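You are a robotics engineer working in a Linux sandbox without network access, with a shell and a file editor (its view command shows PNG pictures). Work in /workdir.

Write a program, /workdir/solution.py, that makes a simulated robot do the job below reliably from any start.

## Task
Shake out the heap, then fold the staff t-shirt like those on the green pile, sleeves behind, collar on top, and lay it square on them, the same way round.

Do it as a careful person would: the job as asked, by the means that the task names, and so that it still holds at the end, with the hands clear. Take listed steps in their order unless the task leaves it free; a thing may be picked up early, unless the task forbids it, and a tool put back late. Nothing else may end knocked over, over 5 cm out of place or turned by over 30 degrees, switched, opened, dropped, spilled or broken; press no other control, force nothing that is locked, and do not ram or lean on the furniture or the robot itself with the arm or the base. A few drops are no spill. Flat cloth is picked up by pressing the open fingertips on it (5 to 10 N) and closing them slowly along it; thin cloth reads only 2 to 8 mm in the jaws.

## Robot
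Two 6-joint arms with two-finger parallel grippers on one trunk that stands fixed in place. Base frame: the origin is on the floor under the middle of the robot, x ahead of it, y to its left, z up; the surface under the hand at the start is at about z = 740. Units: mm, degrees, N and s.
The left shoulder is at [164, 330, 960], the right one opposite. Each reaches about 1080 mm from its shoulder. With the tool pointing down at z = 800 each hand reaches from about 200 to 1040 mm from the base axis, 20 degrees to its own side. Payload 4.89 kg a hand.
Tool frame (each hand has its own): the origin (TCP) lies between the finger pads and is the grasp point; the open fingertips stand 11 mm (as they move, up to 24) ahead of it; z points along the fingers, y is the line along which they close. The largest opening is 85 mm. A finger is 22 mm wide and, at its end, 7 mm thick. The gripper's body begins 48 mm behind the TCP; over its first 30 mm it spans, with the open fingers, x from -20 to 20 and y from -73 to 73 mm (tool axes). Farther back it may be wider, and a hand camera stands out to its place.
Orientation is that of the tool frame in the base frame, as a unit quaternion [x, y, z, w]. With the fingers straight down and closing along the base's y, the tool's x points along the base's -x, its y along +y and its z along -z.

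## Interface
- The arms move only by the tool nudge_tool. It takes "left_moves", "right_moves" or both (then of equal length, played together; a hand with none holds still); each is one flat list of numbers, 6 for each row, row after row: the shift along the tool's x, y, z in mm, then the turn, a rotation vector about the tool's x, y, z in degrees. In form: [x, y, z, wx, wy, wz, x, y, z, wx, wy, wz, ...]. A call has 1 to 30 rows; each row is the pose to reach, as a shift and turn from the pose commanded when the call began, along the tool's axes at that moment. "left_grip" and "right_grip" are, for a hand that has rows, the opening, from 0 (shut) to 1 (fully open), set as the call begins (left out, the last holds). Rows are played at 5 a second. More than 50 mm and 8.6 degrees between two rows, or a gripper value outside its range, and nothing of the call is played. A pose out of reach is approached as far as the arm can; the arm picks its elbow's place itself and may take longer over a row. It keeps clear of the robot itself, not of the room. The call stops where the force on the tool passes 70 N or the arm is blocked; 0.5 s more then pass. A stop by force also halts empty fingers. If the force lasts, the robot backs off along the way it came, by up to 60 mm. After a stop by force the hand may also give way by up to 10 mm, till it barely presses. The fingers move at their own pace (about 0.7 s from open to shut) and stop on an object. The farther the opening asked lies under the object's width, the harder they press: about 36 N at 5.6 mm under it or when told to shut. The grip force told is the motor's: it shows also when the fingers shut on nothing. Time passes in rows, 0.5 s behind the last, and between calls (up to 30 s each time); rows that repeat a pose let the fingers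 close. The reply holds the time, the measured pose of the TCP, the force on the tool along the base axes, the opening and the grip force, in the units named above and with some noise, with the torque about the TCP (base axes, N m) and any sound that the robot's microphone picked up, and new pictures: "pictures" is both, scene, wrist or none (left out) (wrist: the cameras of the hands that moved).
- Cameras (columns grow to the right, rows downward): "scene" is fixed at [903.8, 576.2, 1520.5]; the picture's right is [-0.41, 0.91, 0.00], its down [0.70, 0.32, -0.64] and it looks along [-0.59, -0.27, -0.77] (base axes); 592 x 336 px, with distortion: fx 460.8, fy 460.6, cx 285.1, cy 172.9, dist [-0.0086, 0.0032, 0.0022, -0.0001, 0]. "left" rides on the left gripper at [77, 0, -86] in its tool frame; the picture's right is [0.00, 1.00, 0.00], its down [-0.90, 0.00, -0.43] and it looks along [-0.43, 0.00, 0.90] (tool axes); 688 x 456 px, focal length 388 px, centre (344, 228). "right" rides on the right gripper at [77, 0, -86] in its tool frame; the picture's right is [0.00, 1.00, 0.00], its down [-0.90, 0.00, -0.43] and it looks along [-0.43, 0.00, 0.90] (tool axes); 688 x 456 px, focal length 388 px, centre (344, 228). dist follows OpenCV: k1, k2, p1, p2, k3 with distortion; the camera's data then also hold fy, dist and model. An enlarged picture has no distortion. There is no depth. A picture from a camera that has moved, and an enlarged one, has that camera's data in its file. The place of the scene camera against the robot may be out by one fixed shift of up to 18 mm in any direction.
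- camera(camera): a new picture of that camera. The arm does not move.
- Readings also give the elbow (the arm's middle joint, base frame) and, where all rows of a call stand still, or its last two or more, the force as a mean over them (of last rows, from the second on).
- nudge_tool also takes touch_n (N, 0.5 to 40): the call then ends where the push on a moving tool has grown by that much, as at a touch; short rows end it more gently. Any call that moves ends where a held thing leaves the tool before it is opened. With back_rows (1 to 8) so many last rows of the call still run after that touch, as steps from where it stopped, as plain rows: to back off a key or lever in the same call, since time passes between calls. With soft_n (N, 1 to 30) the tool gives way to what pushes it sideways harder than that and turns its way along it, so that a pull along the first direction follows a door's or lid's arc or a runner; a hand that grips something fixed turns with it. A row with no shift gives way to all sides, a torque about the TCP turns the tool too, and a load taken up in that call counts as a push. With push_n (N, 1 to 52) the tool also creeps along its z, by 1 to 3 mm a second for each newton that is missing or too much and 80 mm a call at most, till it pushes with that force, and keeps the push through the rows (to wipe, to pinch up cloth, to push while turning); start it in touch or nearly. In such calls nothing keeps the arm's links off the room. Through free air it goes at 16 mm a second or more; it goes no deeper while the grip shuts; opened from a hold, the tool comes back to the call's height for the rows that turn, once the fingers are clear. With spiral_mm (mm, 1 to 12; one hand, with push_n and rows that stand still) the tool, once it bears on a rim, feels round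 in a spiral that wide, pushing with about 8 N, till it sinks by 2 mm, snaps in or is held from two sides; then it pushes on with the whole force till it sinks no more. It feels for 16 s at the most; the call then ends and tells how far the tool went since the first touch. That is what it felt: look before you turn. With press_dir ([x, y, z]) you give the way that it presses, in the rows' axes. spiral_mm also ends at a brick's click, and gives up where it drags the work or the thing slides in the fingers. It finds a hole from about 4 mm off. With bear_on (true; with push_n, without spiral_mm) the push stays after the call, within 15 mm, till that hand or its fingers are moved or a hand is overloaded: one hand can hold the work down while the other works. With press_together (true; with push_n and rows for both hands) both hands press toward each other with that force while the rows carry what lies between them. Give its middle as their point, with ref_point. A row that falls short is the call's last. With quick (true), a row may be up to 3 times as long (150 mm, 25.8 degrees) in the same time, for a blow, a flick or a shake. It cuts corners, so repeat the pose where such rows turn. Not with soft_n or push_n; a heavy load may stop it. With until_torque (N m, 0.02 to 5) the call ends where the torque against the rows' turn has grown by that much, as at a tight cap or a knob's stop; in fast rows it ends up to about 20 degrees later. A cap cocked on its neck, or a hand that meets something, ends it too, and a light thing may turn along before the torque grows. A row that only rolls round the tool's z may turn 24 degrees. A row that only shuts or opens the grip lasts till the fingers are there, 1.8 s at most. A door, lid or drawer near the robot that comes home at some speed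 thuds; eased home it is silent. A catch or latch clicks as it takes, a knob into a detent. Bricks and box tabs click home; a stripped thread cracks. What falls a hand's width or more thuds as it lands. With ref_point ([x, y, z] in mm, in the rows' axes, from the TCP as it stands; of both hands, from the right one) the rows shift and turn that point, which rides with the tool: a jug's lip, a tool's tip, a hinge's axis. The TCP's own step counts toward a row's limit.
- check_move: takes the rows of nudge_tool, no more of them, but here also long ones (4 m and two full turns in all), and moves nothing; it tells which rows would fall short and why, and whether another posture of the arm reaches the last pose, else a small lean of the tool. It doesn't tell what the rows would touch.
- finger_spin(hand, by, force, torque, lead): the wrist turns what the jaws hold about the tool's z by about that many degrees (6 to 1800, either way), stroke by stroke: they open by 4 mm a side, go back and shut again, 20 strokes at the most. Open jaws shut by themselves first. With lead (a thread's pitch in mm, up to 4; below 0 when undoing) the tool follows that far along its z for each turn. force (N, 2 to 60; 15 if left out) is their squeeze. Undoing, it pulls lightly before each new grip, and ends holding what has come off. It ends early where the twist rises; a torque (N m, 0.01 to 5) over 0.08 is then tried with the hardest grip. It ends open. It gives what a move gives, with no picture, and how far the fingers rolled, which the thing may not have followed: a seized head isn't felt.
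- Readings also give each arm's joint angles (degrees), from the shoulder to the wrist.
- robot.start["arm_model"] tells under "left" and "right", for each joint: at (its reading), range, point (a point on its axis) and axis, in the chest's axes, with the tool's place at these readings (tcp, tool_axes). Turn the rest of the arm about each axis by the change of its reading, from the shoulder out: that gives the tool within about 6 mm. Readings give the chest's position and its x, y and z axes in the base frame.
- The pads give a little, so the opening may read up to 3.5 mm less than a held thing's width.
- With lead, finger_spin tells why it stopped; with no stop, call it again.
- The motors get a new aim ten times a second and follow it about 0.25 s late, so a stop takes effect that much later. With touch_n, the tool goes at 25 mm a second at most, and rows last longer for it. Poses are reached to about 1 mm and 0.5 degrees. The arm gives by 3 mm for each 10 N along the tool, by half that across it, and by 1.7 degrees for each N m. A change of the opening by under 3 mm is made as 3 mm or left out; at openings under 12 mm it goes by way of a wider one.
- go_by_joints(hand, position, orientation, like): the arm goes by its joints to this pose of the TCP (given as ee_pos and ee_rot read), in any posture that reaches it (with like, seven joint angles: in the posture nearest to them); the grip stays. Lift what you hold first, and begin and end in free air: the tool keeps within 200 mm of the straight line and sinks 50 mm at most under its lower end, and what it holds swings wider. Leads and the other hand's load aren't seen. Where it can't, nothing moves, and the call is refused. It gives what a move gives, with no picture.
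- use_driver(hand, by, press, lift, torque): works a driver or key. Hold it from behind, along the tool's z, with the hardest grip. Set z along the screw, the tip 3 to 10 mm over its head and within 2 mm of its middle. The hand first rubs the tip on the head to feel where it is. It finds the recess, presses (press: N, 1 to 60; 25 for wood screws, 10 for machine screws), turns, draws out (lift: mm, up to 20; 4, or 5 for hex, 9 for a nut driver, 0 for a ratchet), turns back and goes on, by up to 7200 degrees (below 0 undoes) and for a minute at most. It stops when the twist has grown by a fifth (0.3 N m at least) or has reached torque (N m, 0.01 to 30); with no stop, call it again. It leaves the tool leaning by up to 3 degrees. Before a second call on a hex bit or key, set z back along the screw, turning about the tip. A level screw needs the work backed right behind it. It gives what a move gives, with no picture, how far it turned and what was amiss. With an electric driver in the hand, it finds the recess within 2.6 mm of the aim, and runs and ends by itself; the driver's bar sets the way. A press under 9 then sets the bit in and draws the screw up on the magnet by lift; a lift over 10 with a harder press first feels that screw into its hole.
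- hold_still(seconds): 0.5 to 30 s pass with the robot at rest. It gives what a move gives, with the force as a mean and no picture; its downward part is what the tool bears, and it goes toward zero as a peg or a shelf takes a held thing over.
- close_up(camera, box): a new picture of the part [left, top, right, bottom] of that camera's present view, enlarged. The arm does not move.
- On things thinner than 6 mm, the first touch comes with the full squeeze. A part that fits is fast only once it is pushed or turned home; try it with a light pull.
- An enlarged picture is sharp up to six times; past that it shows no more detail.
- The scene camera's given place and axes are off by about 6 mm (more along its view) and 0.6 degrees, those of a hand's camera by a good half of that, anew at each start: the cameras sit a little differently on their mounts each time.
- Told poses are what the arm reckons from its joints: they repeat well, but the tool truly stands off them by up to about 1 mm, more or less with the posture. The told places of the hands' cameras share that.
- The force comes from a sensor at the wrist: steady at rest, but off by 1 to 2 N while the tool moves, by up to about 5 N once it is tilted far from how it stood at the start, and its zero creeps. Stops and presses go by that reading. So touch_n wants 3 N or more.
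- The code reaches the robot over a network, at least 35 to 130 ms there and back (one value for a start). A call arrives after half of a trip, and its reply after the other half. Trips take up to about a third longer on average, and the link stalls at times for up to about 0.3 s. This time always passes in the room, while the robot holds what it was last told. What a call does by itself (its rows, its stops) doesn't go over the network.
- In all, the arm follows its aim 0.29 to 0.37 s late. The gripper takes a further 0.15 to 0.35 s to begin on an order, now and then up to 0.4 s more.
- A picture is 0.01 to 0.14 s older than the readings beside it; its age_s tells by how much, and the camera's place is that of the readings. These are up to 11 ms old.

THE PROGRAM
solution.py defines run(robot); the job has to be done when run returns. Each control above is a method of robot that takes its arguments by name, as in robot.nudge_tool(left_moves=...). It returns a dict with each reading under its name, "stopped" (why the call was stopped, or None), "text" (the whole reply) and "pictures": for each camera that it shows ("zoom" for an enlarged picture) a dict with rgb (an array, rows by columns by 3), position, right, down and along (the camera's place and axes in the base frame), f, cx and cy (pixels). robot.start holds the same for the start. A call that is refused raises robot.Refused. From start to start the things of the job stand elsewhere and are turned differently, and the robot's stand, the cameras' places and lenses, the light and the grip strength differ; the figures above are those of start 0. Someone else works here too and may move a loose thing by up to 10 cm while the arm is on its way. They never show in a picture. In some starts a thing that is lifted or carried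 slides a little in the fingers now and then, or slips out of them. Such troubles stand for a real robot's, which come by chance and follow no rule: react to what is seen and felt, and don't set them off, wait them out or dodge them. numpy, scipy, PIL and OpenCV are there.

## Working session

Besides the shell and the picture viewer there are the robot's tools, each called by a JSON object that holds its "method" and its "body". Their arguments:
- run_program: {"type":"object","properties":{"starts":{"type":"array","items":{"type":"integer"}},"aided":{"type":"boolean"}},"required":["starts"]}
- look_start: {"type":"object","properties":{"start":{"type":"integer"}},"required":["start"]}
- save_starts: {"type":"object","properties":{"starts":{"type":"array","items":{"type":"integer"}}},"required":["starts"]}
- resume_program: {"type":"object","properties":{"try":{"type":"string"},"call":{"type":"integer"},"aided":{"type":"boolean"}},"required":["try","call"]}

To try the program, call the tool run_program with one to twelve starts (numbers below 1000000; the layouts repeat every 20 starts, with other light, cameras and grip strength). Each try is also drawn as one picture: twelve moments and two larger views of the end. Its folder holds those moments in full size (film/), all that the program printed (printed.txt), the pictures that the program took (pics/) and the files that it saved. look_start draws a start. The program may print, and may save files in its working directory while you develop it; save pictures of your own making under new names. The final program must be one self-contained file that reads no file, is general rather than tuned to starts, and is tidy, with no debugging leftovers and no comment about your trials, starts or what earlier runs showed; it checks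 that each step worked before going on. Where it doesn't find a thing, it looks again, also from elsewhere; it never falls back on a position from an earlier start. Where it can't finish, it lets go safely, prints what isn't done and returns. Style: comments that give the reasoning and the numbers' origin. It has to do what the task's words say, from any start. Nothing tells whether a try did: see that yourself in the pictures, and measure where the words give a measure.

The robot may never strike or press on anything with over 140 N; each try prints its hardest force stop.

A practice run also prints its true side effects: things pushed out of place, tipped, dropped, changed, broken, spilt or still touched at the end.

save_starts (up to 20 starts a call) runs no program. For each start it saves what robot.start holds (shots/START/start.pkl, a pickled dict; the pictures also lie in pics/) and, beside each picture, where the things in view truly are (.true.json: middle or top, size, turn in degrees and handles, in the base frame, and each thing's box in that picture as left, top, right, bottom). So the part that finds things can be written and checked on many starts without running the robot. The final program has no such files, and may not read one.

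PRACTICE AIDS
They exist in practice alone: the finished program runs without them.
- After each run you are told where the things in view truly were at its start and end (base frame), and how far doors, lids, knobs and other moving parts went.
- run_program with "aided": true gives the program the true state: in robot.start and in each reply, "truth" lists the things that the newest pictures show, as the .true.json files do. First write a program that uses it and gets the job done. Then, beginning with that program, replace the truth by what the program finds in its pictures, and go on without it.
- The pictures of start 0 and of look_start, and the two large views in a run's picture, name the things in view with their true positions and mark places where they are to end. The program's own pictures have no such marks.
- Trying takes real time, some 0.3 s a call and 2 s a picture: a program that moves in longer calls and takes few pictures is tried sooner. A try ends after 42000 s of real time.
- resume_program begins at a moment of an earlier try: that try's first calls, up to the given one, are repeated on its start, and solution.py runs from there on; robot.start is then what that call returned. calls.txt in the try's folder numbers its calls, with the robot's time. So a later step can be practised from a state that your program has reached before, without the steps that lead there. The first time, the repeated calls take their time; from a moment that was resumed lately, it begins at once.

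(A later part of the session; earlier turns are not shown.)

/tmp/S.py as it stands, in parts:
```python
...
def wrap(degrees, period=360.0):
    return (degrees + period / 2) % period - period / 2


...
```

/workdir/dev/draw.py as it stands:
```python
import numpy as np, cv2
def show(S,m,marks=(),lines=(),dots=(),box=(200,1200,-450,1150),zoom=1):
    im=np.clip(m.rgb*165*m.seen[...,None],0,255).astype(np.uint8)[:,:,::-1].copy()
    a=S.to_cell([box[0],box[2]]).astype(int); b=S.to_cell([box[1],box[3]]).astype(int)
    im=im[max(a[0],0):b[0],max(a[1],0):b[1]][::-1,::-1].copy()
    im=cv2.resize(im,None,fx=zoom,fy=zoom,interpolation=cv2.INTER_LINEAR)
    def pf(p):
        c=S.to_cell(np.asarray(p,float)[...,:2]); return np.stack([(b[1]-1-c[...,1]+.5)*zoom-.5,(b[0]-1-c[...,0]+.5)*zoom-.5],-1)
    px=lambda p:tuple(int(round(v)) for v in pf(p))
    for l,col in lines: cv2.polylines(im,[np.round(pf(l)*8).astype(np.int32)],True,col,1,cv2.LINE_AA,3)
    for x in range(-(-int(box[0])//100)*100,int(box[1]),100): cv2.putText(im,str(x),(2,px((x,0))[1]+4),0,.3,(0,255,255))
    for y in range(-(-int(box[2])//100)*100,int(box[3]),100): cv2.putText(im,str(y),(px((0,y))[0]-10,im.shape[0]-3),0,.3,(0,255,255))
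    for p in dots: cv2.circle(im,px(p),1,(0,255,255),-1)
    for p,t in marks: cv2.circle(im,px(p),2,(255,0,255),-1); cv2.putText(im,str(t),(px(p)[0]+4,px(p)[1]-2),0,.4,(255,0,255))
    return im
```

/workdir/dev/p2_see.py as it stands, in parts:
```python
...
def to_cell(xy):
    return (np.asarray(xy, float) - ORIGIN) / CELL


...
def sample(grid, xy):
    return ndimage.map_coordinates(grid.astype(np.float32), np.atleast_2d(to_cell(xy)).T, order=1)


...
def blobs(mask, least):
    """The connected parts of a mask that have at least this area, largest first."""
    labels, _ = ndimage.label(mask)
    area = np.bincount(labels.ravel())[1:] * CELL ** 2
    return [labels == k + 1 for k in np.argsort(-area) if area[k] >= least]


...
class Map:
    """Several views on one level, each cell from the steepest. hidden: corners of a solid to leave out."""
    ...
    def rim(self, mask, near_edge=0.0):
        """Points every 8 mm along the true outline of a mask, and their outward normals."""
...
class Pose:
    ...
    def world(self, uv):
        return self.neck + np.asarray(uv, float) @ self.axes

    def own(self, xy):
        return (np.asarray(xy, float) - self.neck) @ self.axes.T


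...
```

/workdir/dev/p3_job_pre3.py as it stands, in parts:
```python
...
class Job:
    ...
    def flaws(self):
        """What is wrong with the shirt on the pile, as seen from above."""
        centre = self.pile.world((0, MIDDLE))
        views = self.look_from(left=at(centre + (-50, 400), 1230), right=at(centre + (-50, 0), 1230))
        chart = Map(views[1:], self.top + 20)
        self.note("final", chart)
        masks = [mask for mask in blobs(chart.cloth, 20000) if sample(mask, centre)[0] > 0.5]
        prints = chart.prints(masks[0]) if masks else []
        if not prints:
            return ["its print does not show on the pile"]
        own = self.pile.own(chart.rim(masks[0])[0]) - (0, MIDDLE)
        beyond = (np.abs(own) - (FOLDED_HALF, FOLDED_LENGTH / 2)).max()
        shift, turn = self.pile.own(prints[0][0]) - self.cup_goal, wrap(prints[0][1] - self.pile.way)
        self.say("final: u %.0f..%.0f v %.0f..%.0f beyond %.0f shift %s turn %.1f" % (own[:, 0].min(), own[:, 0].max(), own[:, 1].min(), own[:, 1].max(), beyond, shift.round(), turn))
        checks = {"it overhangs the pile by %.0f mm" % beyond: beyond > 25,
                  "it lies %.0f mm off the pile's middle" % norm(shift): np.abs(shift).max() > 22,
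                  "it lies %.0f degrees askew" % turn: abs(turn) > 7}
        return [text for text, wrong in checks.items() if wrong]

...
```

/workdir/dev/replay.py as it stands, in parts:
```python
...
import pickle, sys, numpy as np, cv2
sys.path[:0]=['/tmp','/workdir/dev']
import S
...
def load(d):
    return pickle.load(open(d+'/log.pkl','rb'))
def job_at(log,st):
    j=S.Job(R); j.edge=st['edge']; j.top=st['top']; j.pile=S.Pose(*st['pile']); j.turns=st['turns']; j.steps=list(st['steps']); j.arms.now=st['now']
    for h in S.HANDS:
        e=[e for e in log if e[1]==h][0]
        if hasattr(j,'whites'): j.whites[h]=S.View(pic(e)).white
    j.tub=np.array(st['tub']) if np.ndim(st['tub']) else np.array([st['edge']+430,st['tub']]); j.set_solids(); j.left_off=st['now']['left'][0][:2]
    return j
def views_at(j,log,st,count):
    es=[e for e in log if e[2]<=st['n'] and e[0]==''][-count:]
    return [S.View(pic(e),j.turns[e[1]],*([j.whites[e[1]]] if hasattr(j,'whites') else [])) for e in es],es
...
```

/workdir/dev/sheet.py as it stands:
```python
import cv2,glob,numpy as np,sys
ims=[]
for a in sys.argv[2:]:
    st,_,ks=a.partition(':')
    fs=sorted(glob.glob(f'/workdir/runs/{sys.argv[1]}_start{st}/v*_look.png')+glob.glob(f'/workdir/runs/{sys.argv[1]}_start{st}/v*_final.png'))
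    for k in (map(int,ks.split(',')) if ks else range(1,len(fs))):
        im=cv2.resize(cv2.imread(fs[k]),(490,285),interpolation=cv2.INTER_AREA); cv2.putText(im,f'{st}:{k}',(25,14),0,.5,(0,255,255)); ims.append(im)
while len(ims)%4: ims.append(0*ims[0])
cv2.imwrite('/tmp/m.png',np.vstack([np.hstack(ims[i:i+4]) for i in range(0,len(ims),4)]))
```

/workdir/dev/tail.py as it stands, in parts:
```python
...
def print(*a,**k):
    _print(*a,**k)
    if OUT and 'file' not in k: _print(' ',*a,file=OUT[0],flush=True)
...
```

View /tmp/m.png

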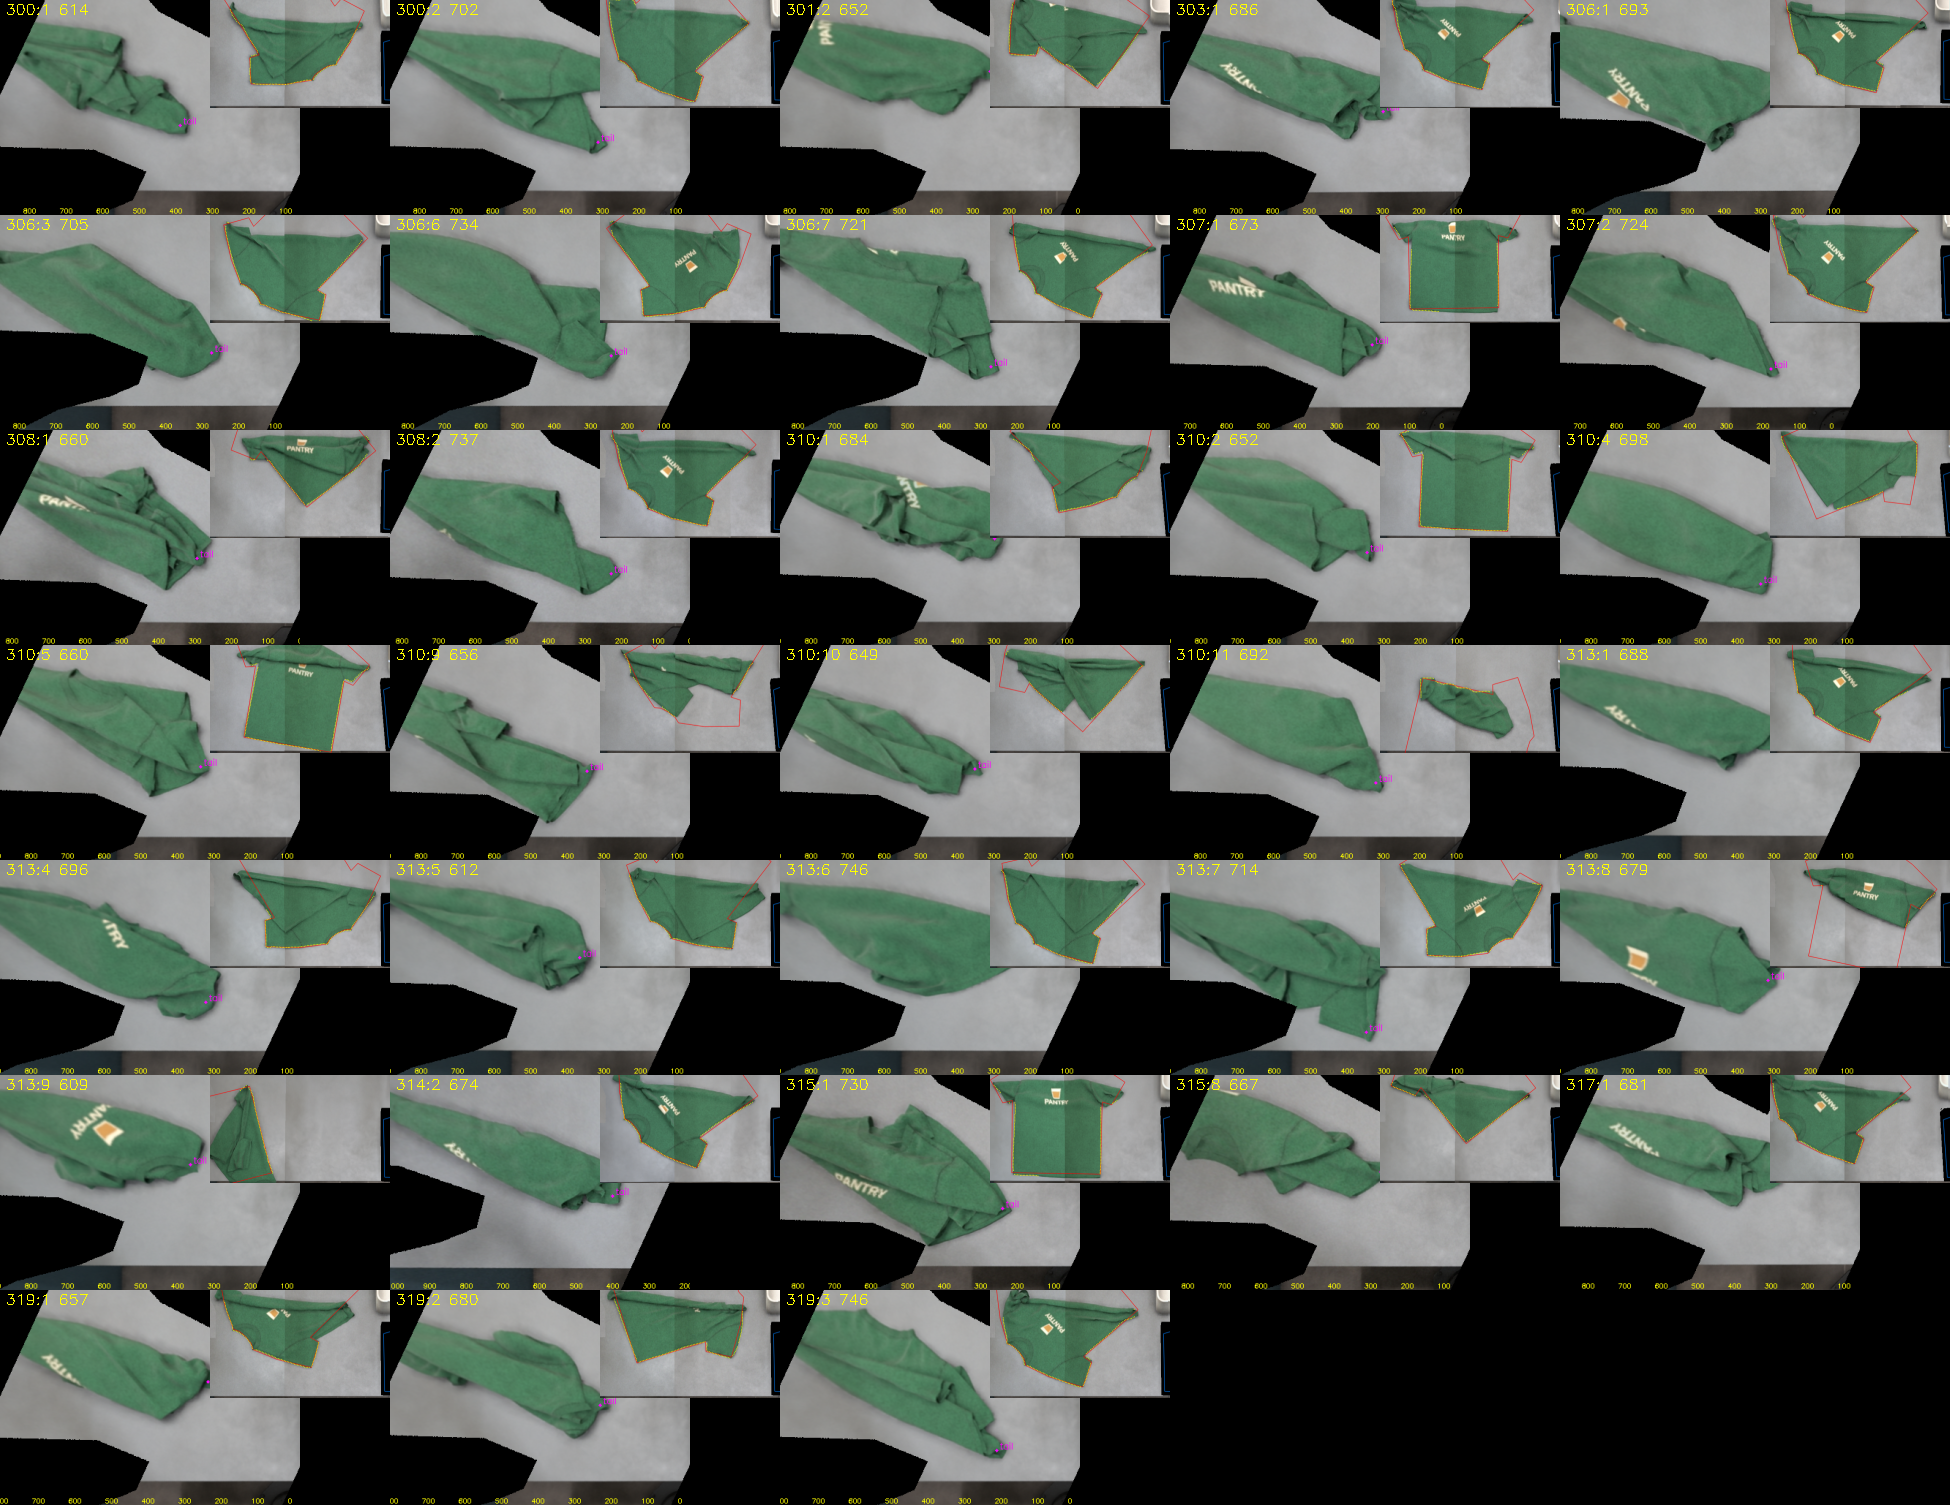

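```bash
cd /workdir; cat > /tmp/f.py <<'EOF'
import sys,glob; sys.path[:0]=['/workdir/dev','/tmp']
from replay import *
ims=[]
for d in sorted(glob.glob('/workdir/runs/024_start*')):
    log,states=load(d)
    fin=[s for s in states if s['tag']=='final']
    if not fin: continue
    st=fin[0]; j=job_at(log,st); views,es=views_at(j,log,st,2); v=[x for x,e in zip(views,es) if e[1]=='right']
    out=[]
    ch=S.Map(v,j.top+11); m=[m for m in S.blobs(ch.cloth,20000) if S.sample(m,j.pile.world((0,171)))[0]>.5][0]; own=j.pile.own(ch.rim(m)[0])
    for row in (60,120,200,270,330):
        u=own[np.abs(own[:,1]-row)<10,0]; out.append('%4.0f..%3.0f(%3.0f)'%(u.min(),u.max(),np.ptp(u)))
    r=cv2.minAreaRect(own.astype(np.float32))
    print(d[-3:],*out,'v %.0f..%.0f'%(own[:,1].min(),own[:,1].max()),'rect',np.round(sorted(r[1])),'ang %.1f'%S.wrap(r[2],90))
    c=S.to_cell(j.pile.world((0,171))).round().astype(int); im=(ch.rgb[:,:,::-1]*230).clip(0,255).astype(np.uint8).copy()
    cv2.polylines(im,[S.to_cell(j.pile.world([(-143,-15),(143,-15),(143,357),(-143,357)]))[:,::-1].round().astype(np.int32)],True,(255,0,255),1)
    im=cv2.resize(im[max(c[0]-110,0):c[0]+110,c[1]-95:c[1]+95][::-1,::-1],(380,440),interpolation=cv2.INTER_CUBIC); cv2.putText(im,d[-3:],(5,18),0,.6,(0,255,255),2); ims.append(im)
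    # bare pile
    st=[s for s in states if s['tag']=='look'][0]; views,es=views_at(j,log,st,4); v=[x for x,e in zip(views,es) if e[1]=='right']
    ch=S.Map(v,j.top-8); m=[m for m in S.blobs(ch.cloth,20000) if S.sample(m,j.pile.world((0,171)))[0]>.5][0]; own=j.pile.own(ch.rim(m)[0])
    print('    pile',*['%4.0f..%3.0f(%3.0f)'%(u.min(),u.max(),np.ptp(u)) for row in (60,120,200,270,330) for u in [own[np.abs(own[:,1]-row)<10,0]]],'v %.0f..%.0f'%(own[:,1].min(),own[:,1].max()))
cv2.imwrite('/tmp/m.png',np.vstack([np.hstack(ims[i:i+5]) for i in (0,5)]))
EOF
python /tmp/f.py; python dev/sheet.py 024 >/dev/null 2>&1; true
```

```text
300 -152..153(304) -151..159(310) -150..154(304) -147..155(302) -140..155(295) v -22..357 rect [310. 378.] ang -0.5
    pile -144..142(286) -141..141(282) -136..136(272) -135..135(270) -137..135(272) v -2..359
301 -148..154(301) -147..149(296) -145..145(290) -142..147(289) -138..154(291) v 5..356 rect [303. 350.] ang 0.0
    pile -142..140(282) -139..139(278) -134..135(268) -134..133(267) -134..134(268) v 1..355
303 -145..155(299) -147..157(304) -147..153(300) -146..152(298) -145..148(292) v -0..350 rect [304. 351.] ang 0.6
    pile -141..140(281) -139..138(276) -133..133(266) -133..130(263) -135..131(266) v 2..355
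306 -136..175(311) -131..180(311) -124..182(306) -117..185(302) -111..185(296) v -2..371 rect [311. 369.] ang -5.1
    pile -144..143(287) -142..142(284) -136..137(274) -135..135(270) -136..137(273) v -3..361
307 -153..156(309) -155..151(306) -157..150(307) -157..149(306) -155..151(306) v -9..355 rect [310. 366.] ang 1.0
    pile -144..142(286) -141..141(282) -137..136(272) -135..134(268) -137..135(272) v -2..359
308 -153..161(314) -154..159(312) -151..163(314) -149..164(312) -144..162(306) v -2..365 rect [316. 365.] ang -0.7
    pile -145..142(287) -143..141(283) -137..135(272) -137..134(270) -138..134(272) v -3..358
314 -147..163(310) -146..158(304) -140..158(298) -136..160(296) -132..162(294) v -6..360 rect [310. 365.] ang -0.3
    pile -145..143(288) -142..142(284) -136..136(272) -136..134(270) -137..137(274) v -2..358
315 -149..161(310) -150..158(308) -150..153(303) -149..152(301) -147..156(303) v -5..371 rect [314. 374.] ang -0.6
    pile -146..143(289) -142..141(283) -138..137(275) -137..136(272) -138..136(274) v -3..360
317 -145..156(301) -147..152(299) -148..149(297) -147..150(297) -147..153(300) v -11..357 rect [304. 368.] ang 0.9
    pile -140..140(280) -137..138(276) -133..133(266) -133..132(265) -135..131(266) v 2..355
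319 -154..154(308) -155..151(306) -154..148(302) -152..146(298) -145..147(292) v -6..363 rect [308. 370.] ang 0.9
    pile -144..142(286) -141..141(282) -136..136(272) -134..134(268) -135..135(270) v -2..357
```

View /tmp/m.png

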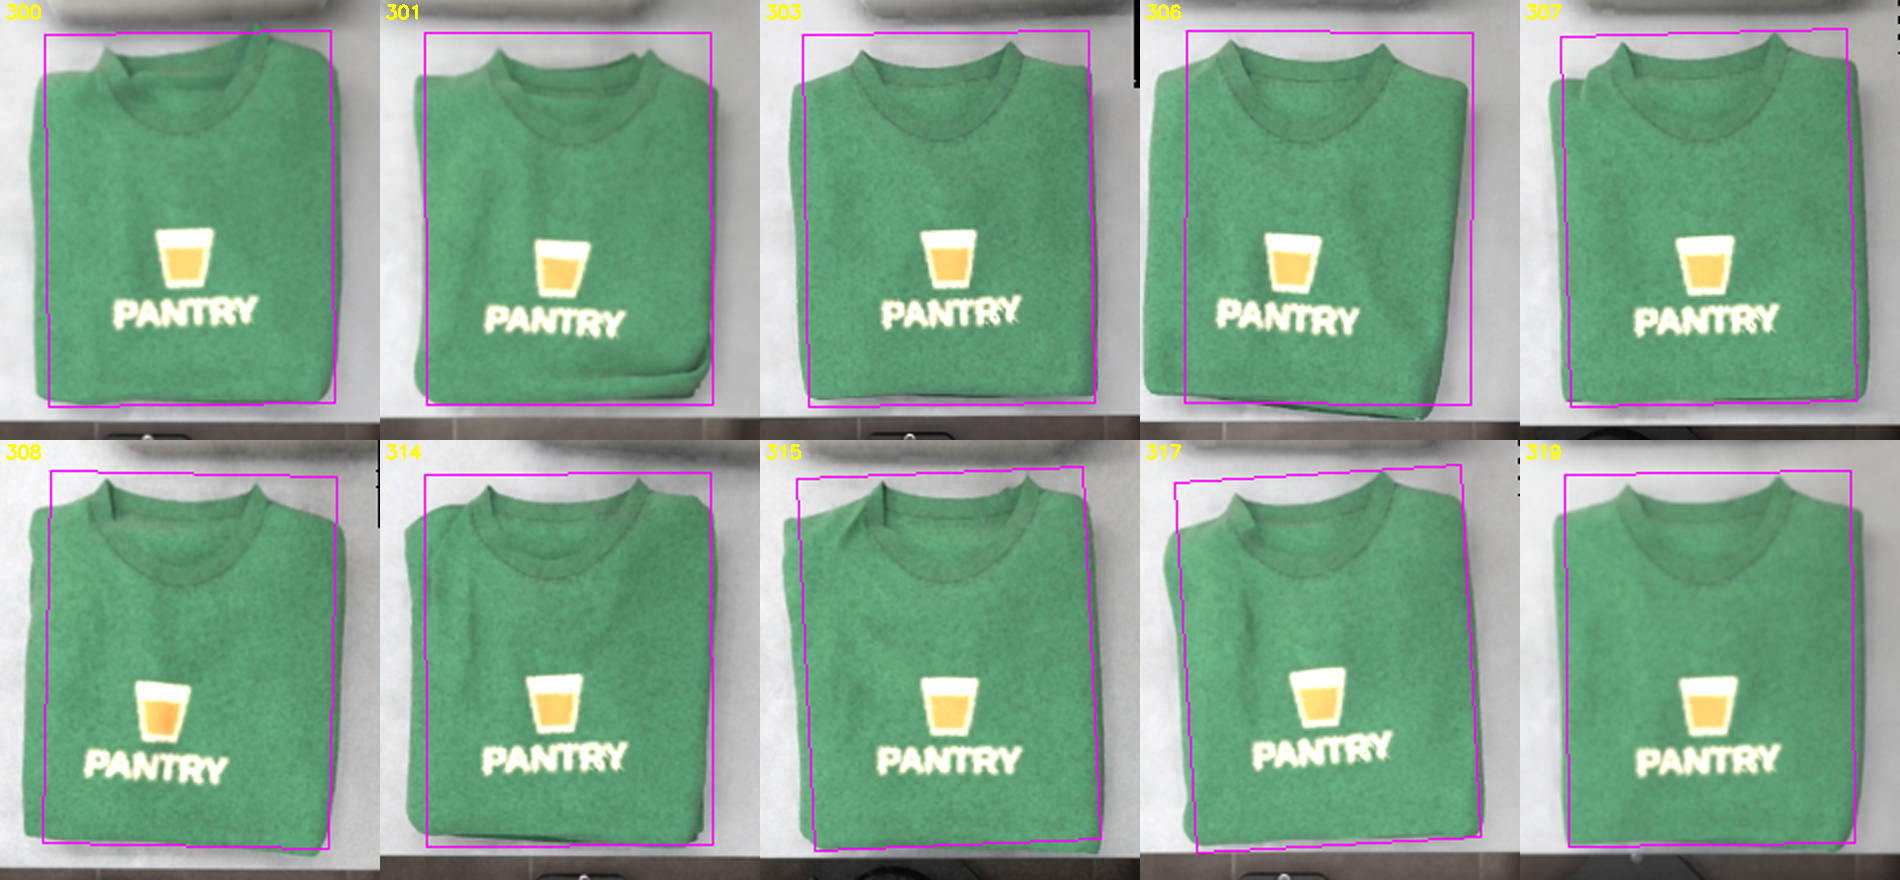

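```bash
cd /workdir; python dev/sheet.py 024 301:5 300:5 303:5 307:5 308:6 314:4,6 315:1,2,3,4,7,8,9,10,11 317:2,3,4; python - <<'EOF'
import glob,re,numpy as np
pat=r'([lr]):\[(.*?)\] L(\d+) F\[(.*?)\] w([\d.]+)'
rows=[]
for d in sorted(glob.glob('/workdir/runs/024_start*')+glob.glob('/workdir/runs/014_start*')):
    L=[l for l in open(d+'/log.txt').read().split('\n') if l.startswith('[')]
    for a,b,c in zip(L,L[1:],L[2:]):
        if ' pinch ' in a and ' pinch ' in b:
            for x,y in zip(re.findall(pat,a),re.findall(pat,b)):
                if eval(x[1])[2]<800 and 30<float(x[4])<50 and int(x[2])>=28: rows.append((int(x[2]),d[-3:],x[0],eval(x[3])[2],float(y[4])))
for r in sorted(rows): print(r)
for d in sorted(glob.glob('/workdir/runs/024_start*')):
    for l in open(d+'/log.txt'):
        if 'lay_on_pile 13' in l or 'lay_on_pile 12' in l or 'lay_on_pile 14' in l: print(d[-3:],l.strip()[:170])
EOF
grep -n "tail length 746" -A9 runs/024_start313/log.txt | cut -c1-200
```

```text
(28, '113', 'r', 1.9, 3.2)
(28, '306', 'r', 5.5, 2.9)
(28, '317', 'r', 7.6, 4.8)
(32, '106', 'r', 5.4, 4.5)
(32, '113', 'r', 2.8, 5.2)
(32, '117', 'r', 5.2, 3.3)
(32, '303', 'r', 0.7, 4.1)
(32, '306', 'r', 6.6, 4.3)
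(32, '315', 'r', 3.8, 4.2)
(32, '317', 'r', 0.3, 3.6)
(36, '106', 'r', 5.1, 3.6)
(36, '108', 'r', 5.5, 4.3)
(36, '114', 'r', 4.9, 2.8)
(36, '306', 'r', 3.3, 3.6)
(36, '313', 'r', 7.5, 5.1)
(40, '101', 'r', 4.3, 2.6)
(40, '106', 'r', 4.1, 4.5)
(40, '117', 'r', 6.5, 4.8)
(40, '313', 'r', 3.2, 4.8)
(40, '314', 'r', 3.1, 4.0)
(44, '106', 'r', 4.2, 4.5)
(44, '110', 'r', -1.4, 42.3)
(44, '113', 'r', 0.4, 4.8)
(45, '110', 'r', -1.3, 3.3)
300 [109 lay_on_pile 13] t=203.5 real=14967 l:[421, 30, 808] L56 F[2.8, 0.1, 1.3] w6.5 r:[659, 30, 813] L43 F[-0.3, 0.0, 6.3] w6.8
301 [94 lay_on_pile 13] t=167.1 real=10728 l:[708, -18, 806] L56 F[0.2, 0.2, 2.1] w7.2 r:[468, -20, 807] L56 F[-0.6, -1.9, 1.8] w7.2
303 [95 lay_on_pile 13] t=178.2 real=11652 l:[424, 31, 808] L56 F[4.2, 1.1, 8.1] w6.8 r:[668, 32, 812] L42 F[-2.4, -0.7, 2.3] w6.8
306 [181 lay_on_pile 13] t=339.8 real=20567 l:[528, 3, 806] L56 F[7.1, 2.0, 1.1] w6.8 r:[773, -4, 814] L30 F[-2.4, 0.5, 1.6] w7.2
307 [103 lay_on_pile 13] t=183.0 real=13172 l:[575, -93, 807] L56 F[0.7, 0.4, 3.1] w7.3 r:[328, -99, 808] L56 F[1.3, 1.2, 5.5] w6.4
308 [114 lay_on_pile 13] t=206.2 real=13759 l:[685, -17, 807] L56 F[1.1, -1.1, 1.9] w8.1 r:[434, -12, 806] L56 F[2.7, 2.5, 2.1] w6.9
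314 [105 lay_on_pile 13] t=179.3 real=11367 l:[668, 163, 807] L56 F[-2.1, -1.3, 2.3] w7.2 r:[420, 161, 809] L56 F[0.7, -2.1, 2.8] w6.7
315 [177 lay_on_pile 13] t=300.6 real=17667 l:[548, -1, 806] L56 F[-0.8, -6.4, 5.6] w7.6 r:[310, -12, 806] L56 F[-0.3, -0.7, -0.7] w6.8
317 [84 lay_on_pile 13] t=150.3 real=10819 l:[648, 29, 808] L56 F[-1.6, 1.3, -0.3] w6.8 r:[408, 12, 813] L42 F[1.0, 1.6, 4.8] w6.8
319 [133 lay_on_pile 13] t=241.4 real=16872 l:[616, -42, 808] L56 F[-0.2, -1.4, 3.1] w6.5 r:[366, -44, 808] L56 F[1.9, 0.5, 1.3] w6.8
98:  tail length 746
99-[115 pinch 10] t=213.1 real=14859 l:[892, 952, 820] L30 F[-1.3, -2.2, -0.3] w4.8 r:[747, 221, 764] L12 F[0.3, -0.4, 1.9] w42.3
100-[116 pinch 8] t=215.4 real=15054 l:[892, 952, 819] L30 F[-1.2, -2.0, -0.4] w4.8 r:[746, 221, 802] L12 F[0.4, 0.0, -0.6] w3.6
101-[117 hang 10] t=219.0 real=15530 l:[431, 913, 1263] L0 F[0.7, -1.9, -1.0] w4.8 r:[433, 149, 1264] L0 F[0.3, 1.0, -0.9] w3.6
102-[118 hang 15] t=221.4 real=15878 l:[431, 944, 1262] L0 F[0.3, -3.0, -1.3] w5.1 r:[433, 120, 1264] L0 F[0.1, 2.9, -0.8] w3.6
103-     stopped in row 9 (left hand): the force on the tool changed by as much as was asked; the commanded pose now lies on the row's line, as far along as the tool got ["stopped in row 9 (left hand)
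104-[120 drag 17] t=225.7 real=16324 l:[977, 925, 787] L42 F[-2.6, -5.6, 0.1] w5.1 r:[854, 110, 793] L19 F[-0.1, 1.4, -0.2] w3.6
105-[121 release 6] t=228.5 real=16413 l:[977, 927, 887] L42 F[-1.9, -2.3, -0.7] w39.9 r:[853, 110, 893] L20 F[0.2, -1.4, -0.7] w40.5
106-  done: shake_out t=228
107-[122 look_from 6] t=230.5 real=16423 l:[590, 753, 1264] L8 F[0.9, -0.7, -0.4] w85.2 r:[587, -98, 1265] L8 F[0.3, 0.7, 0.0] w84.9
```

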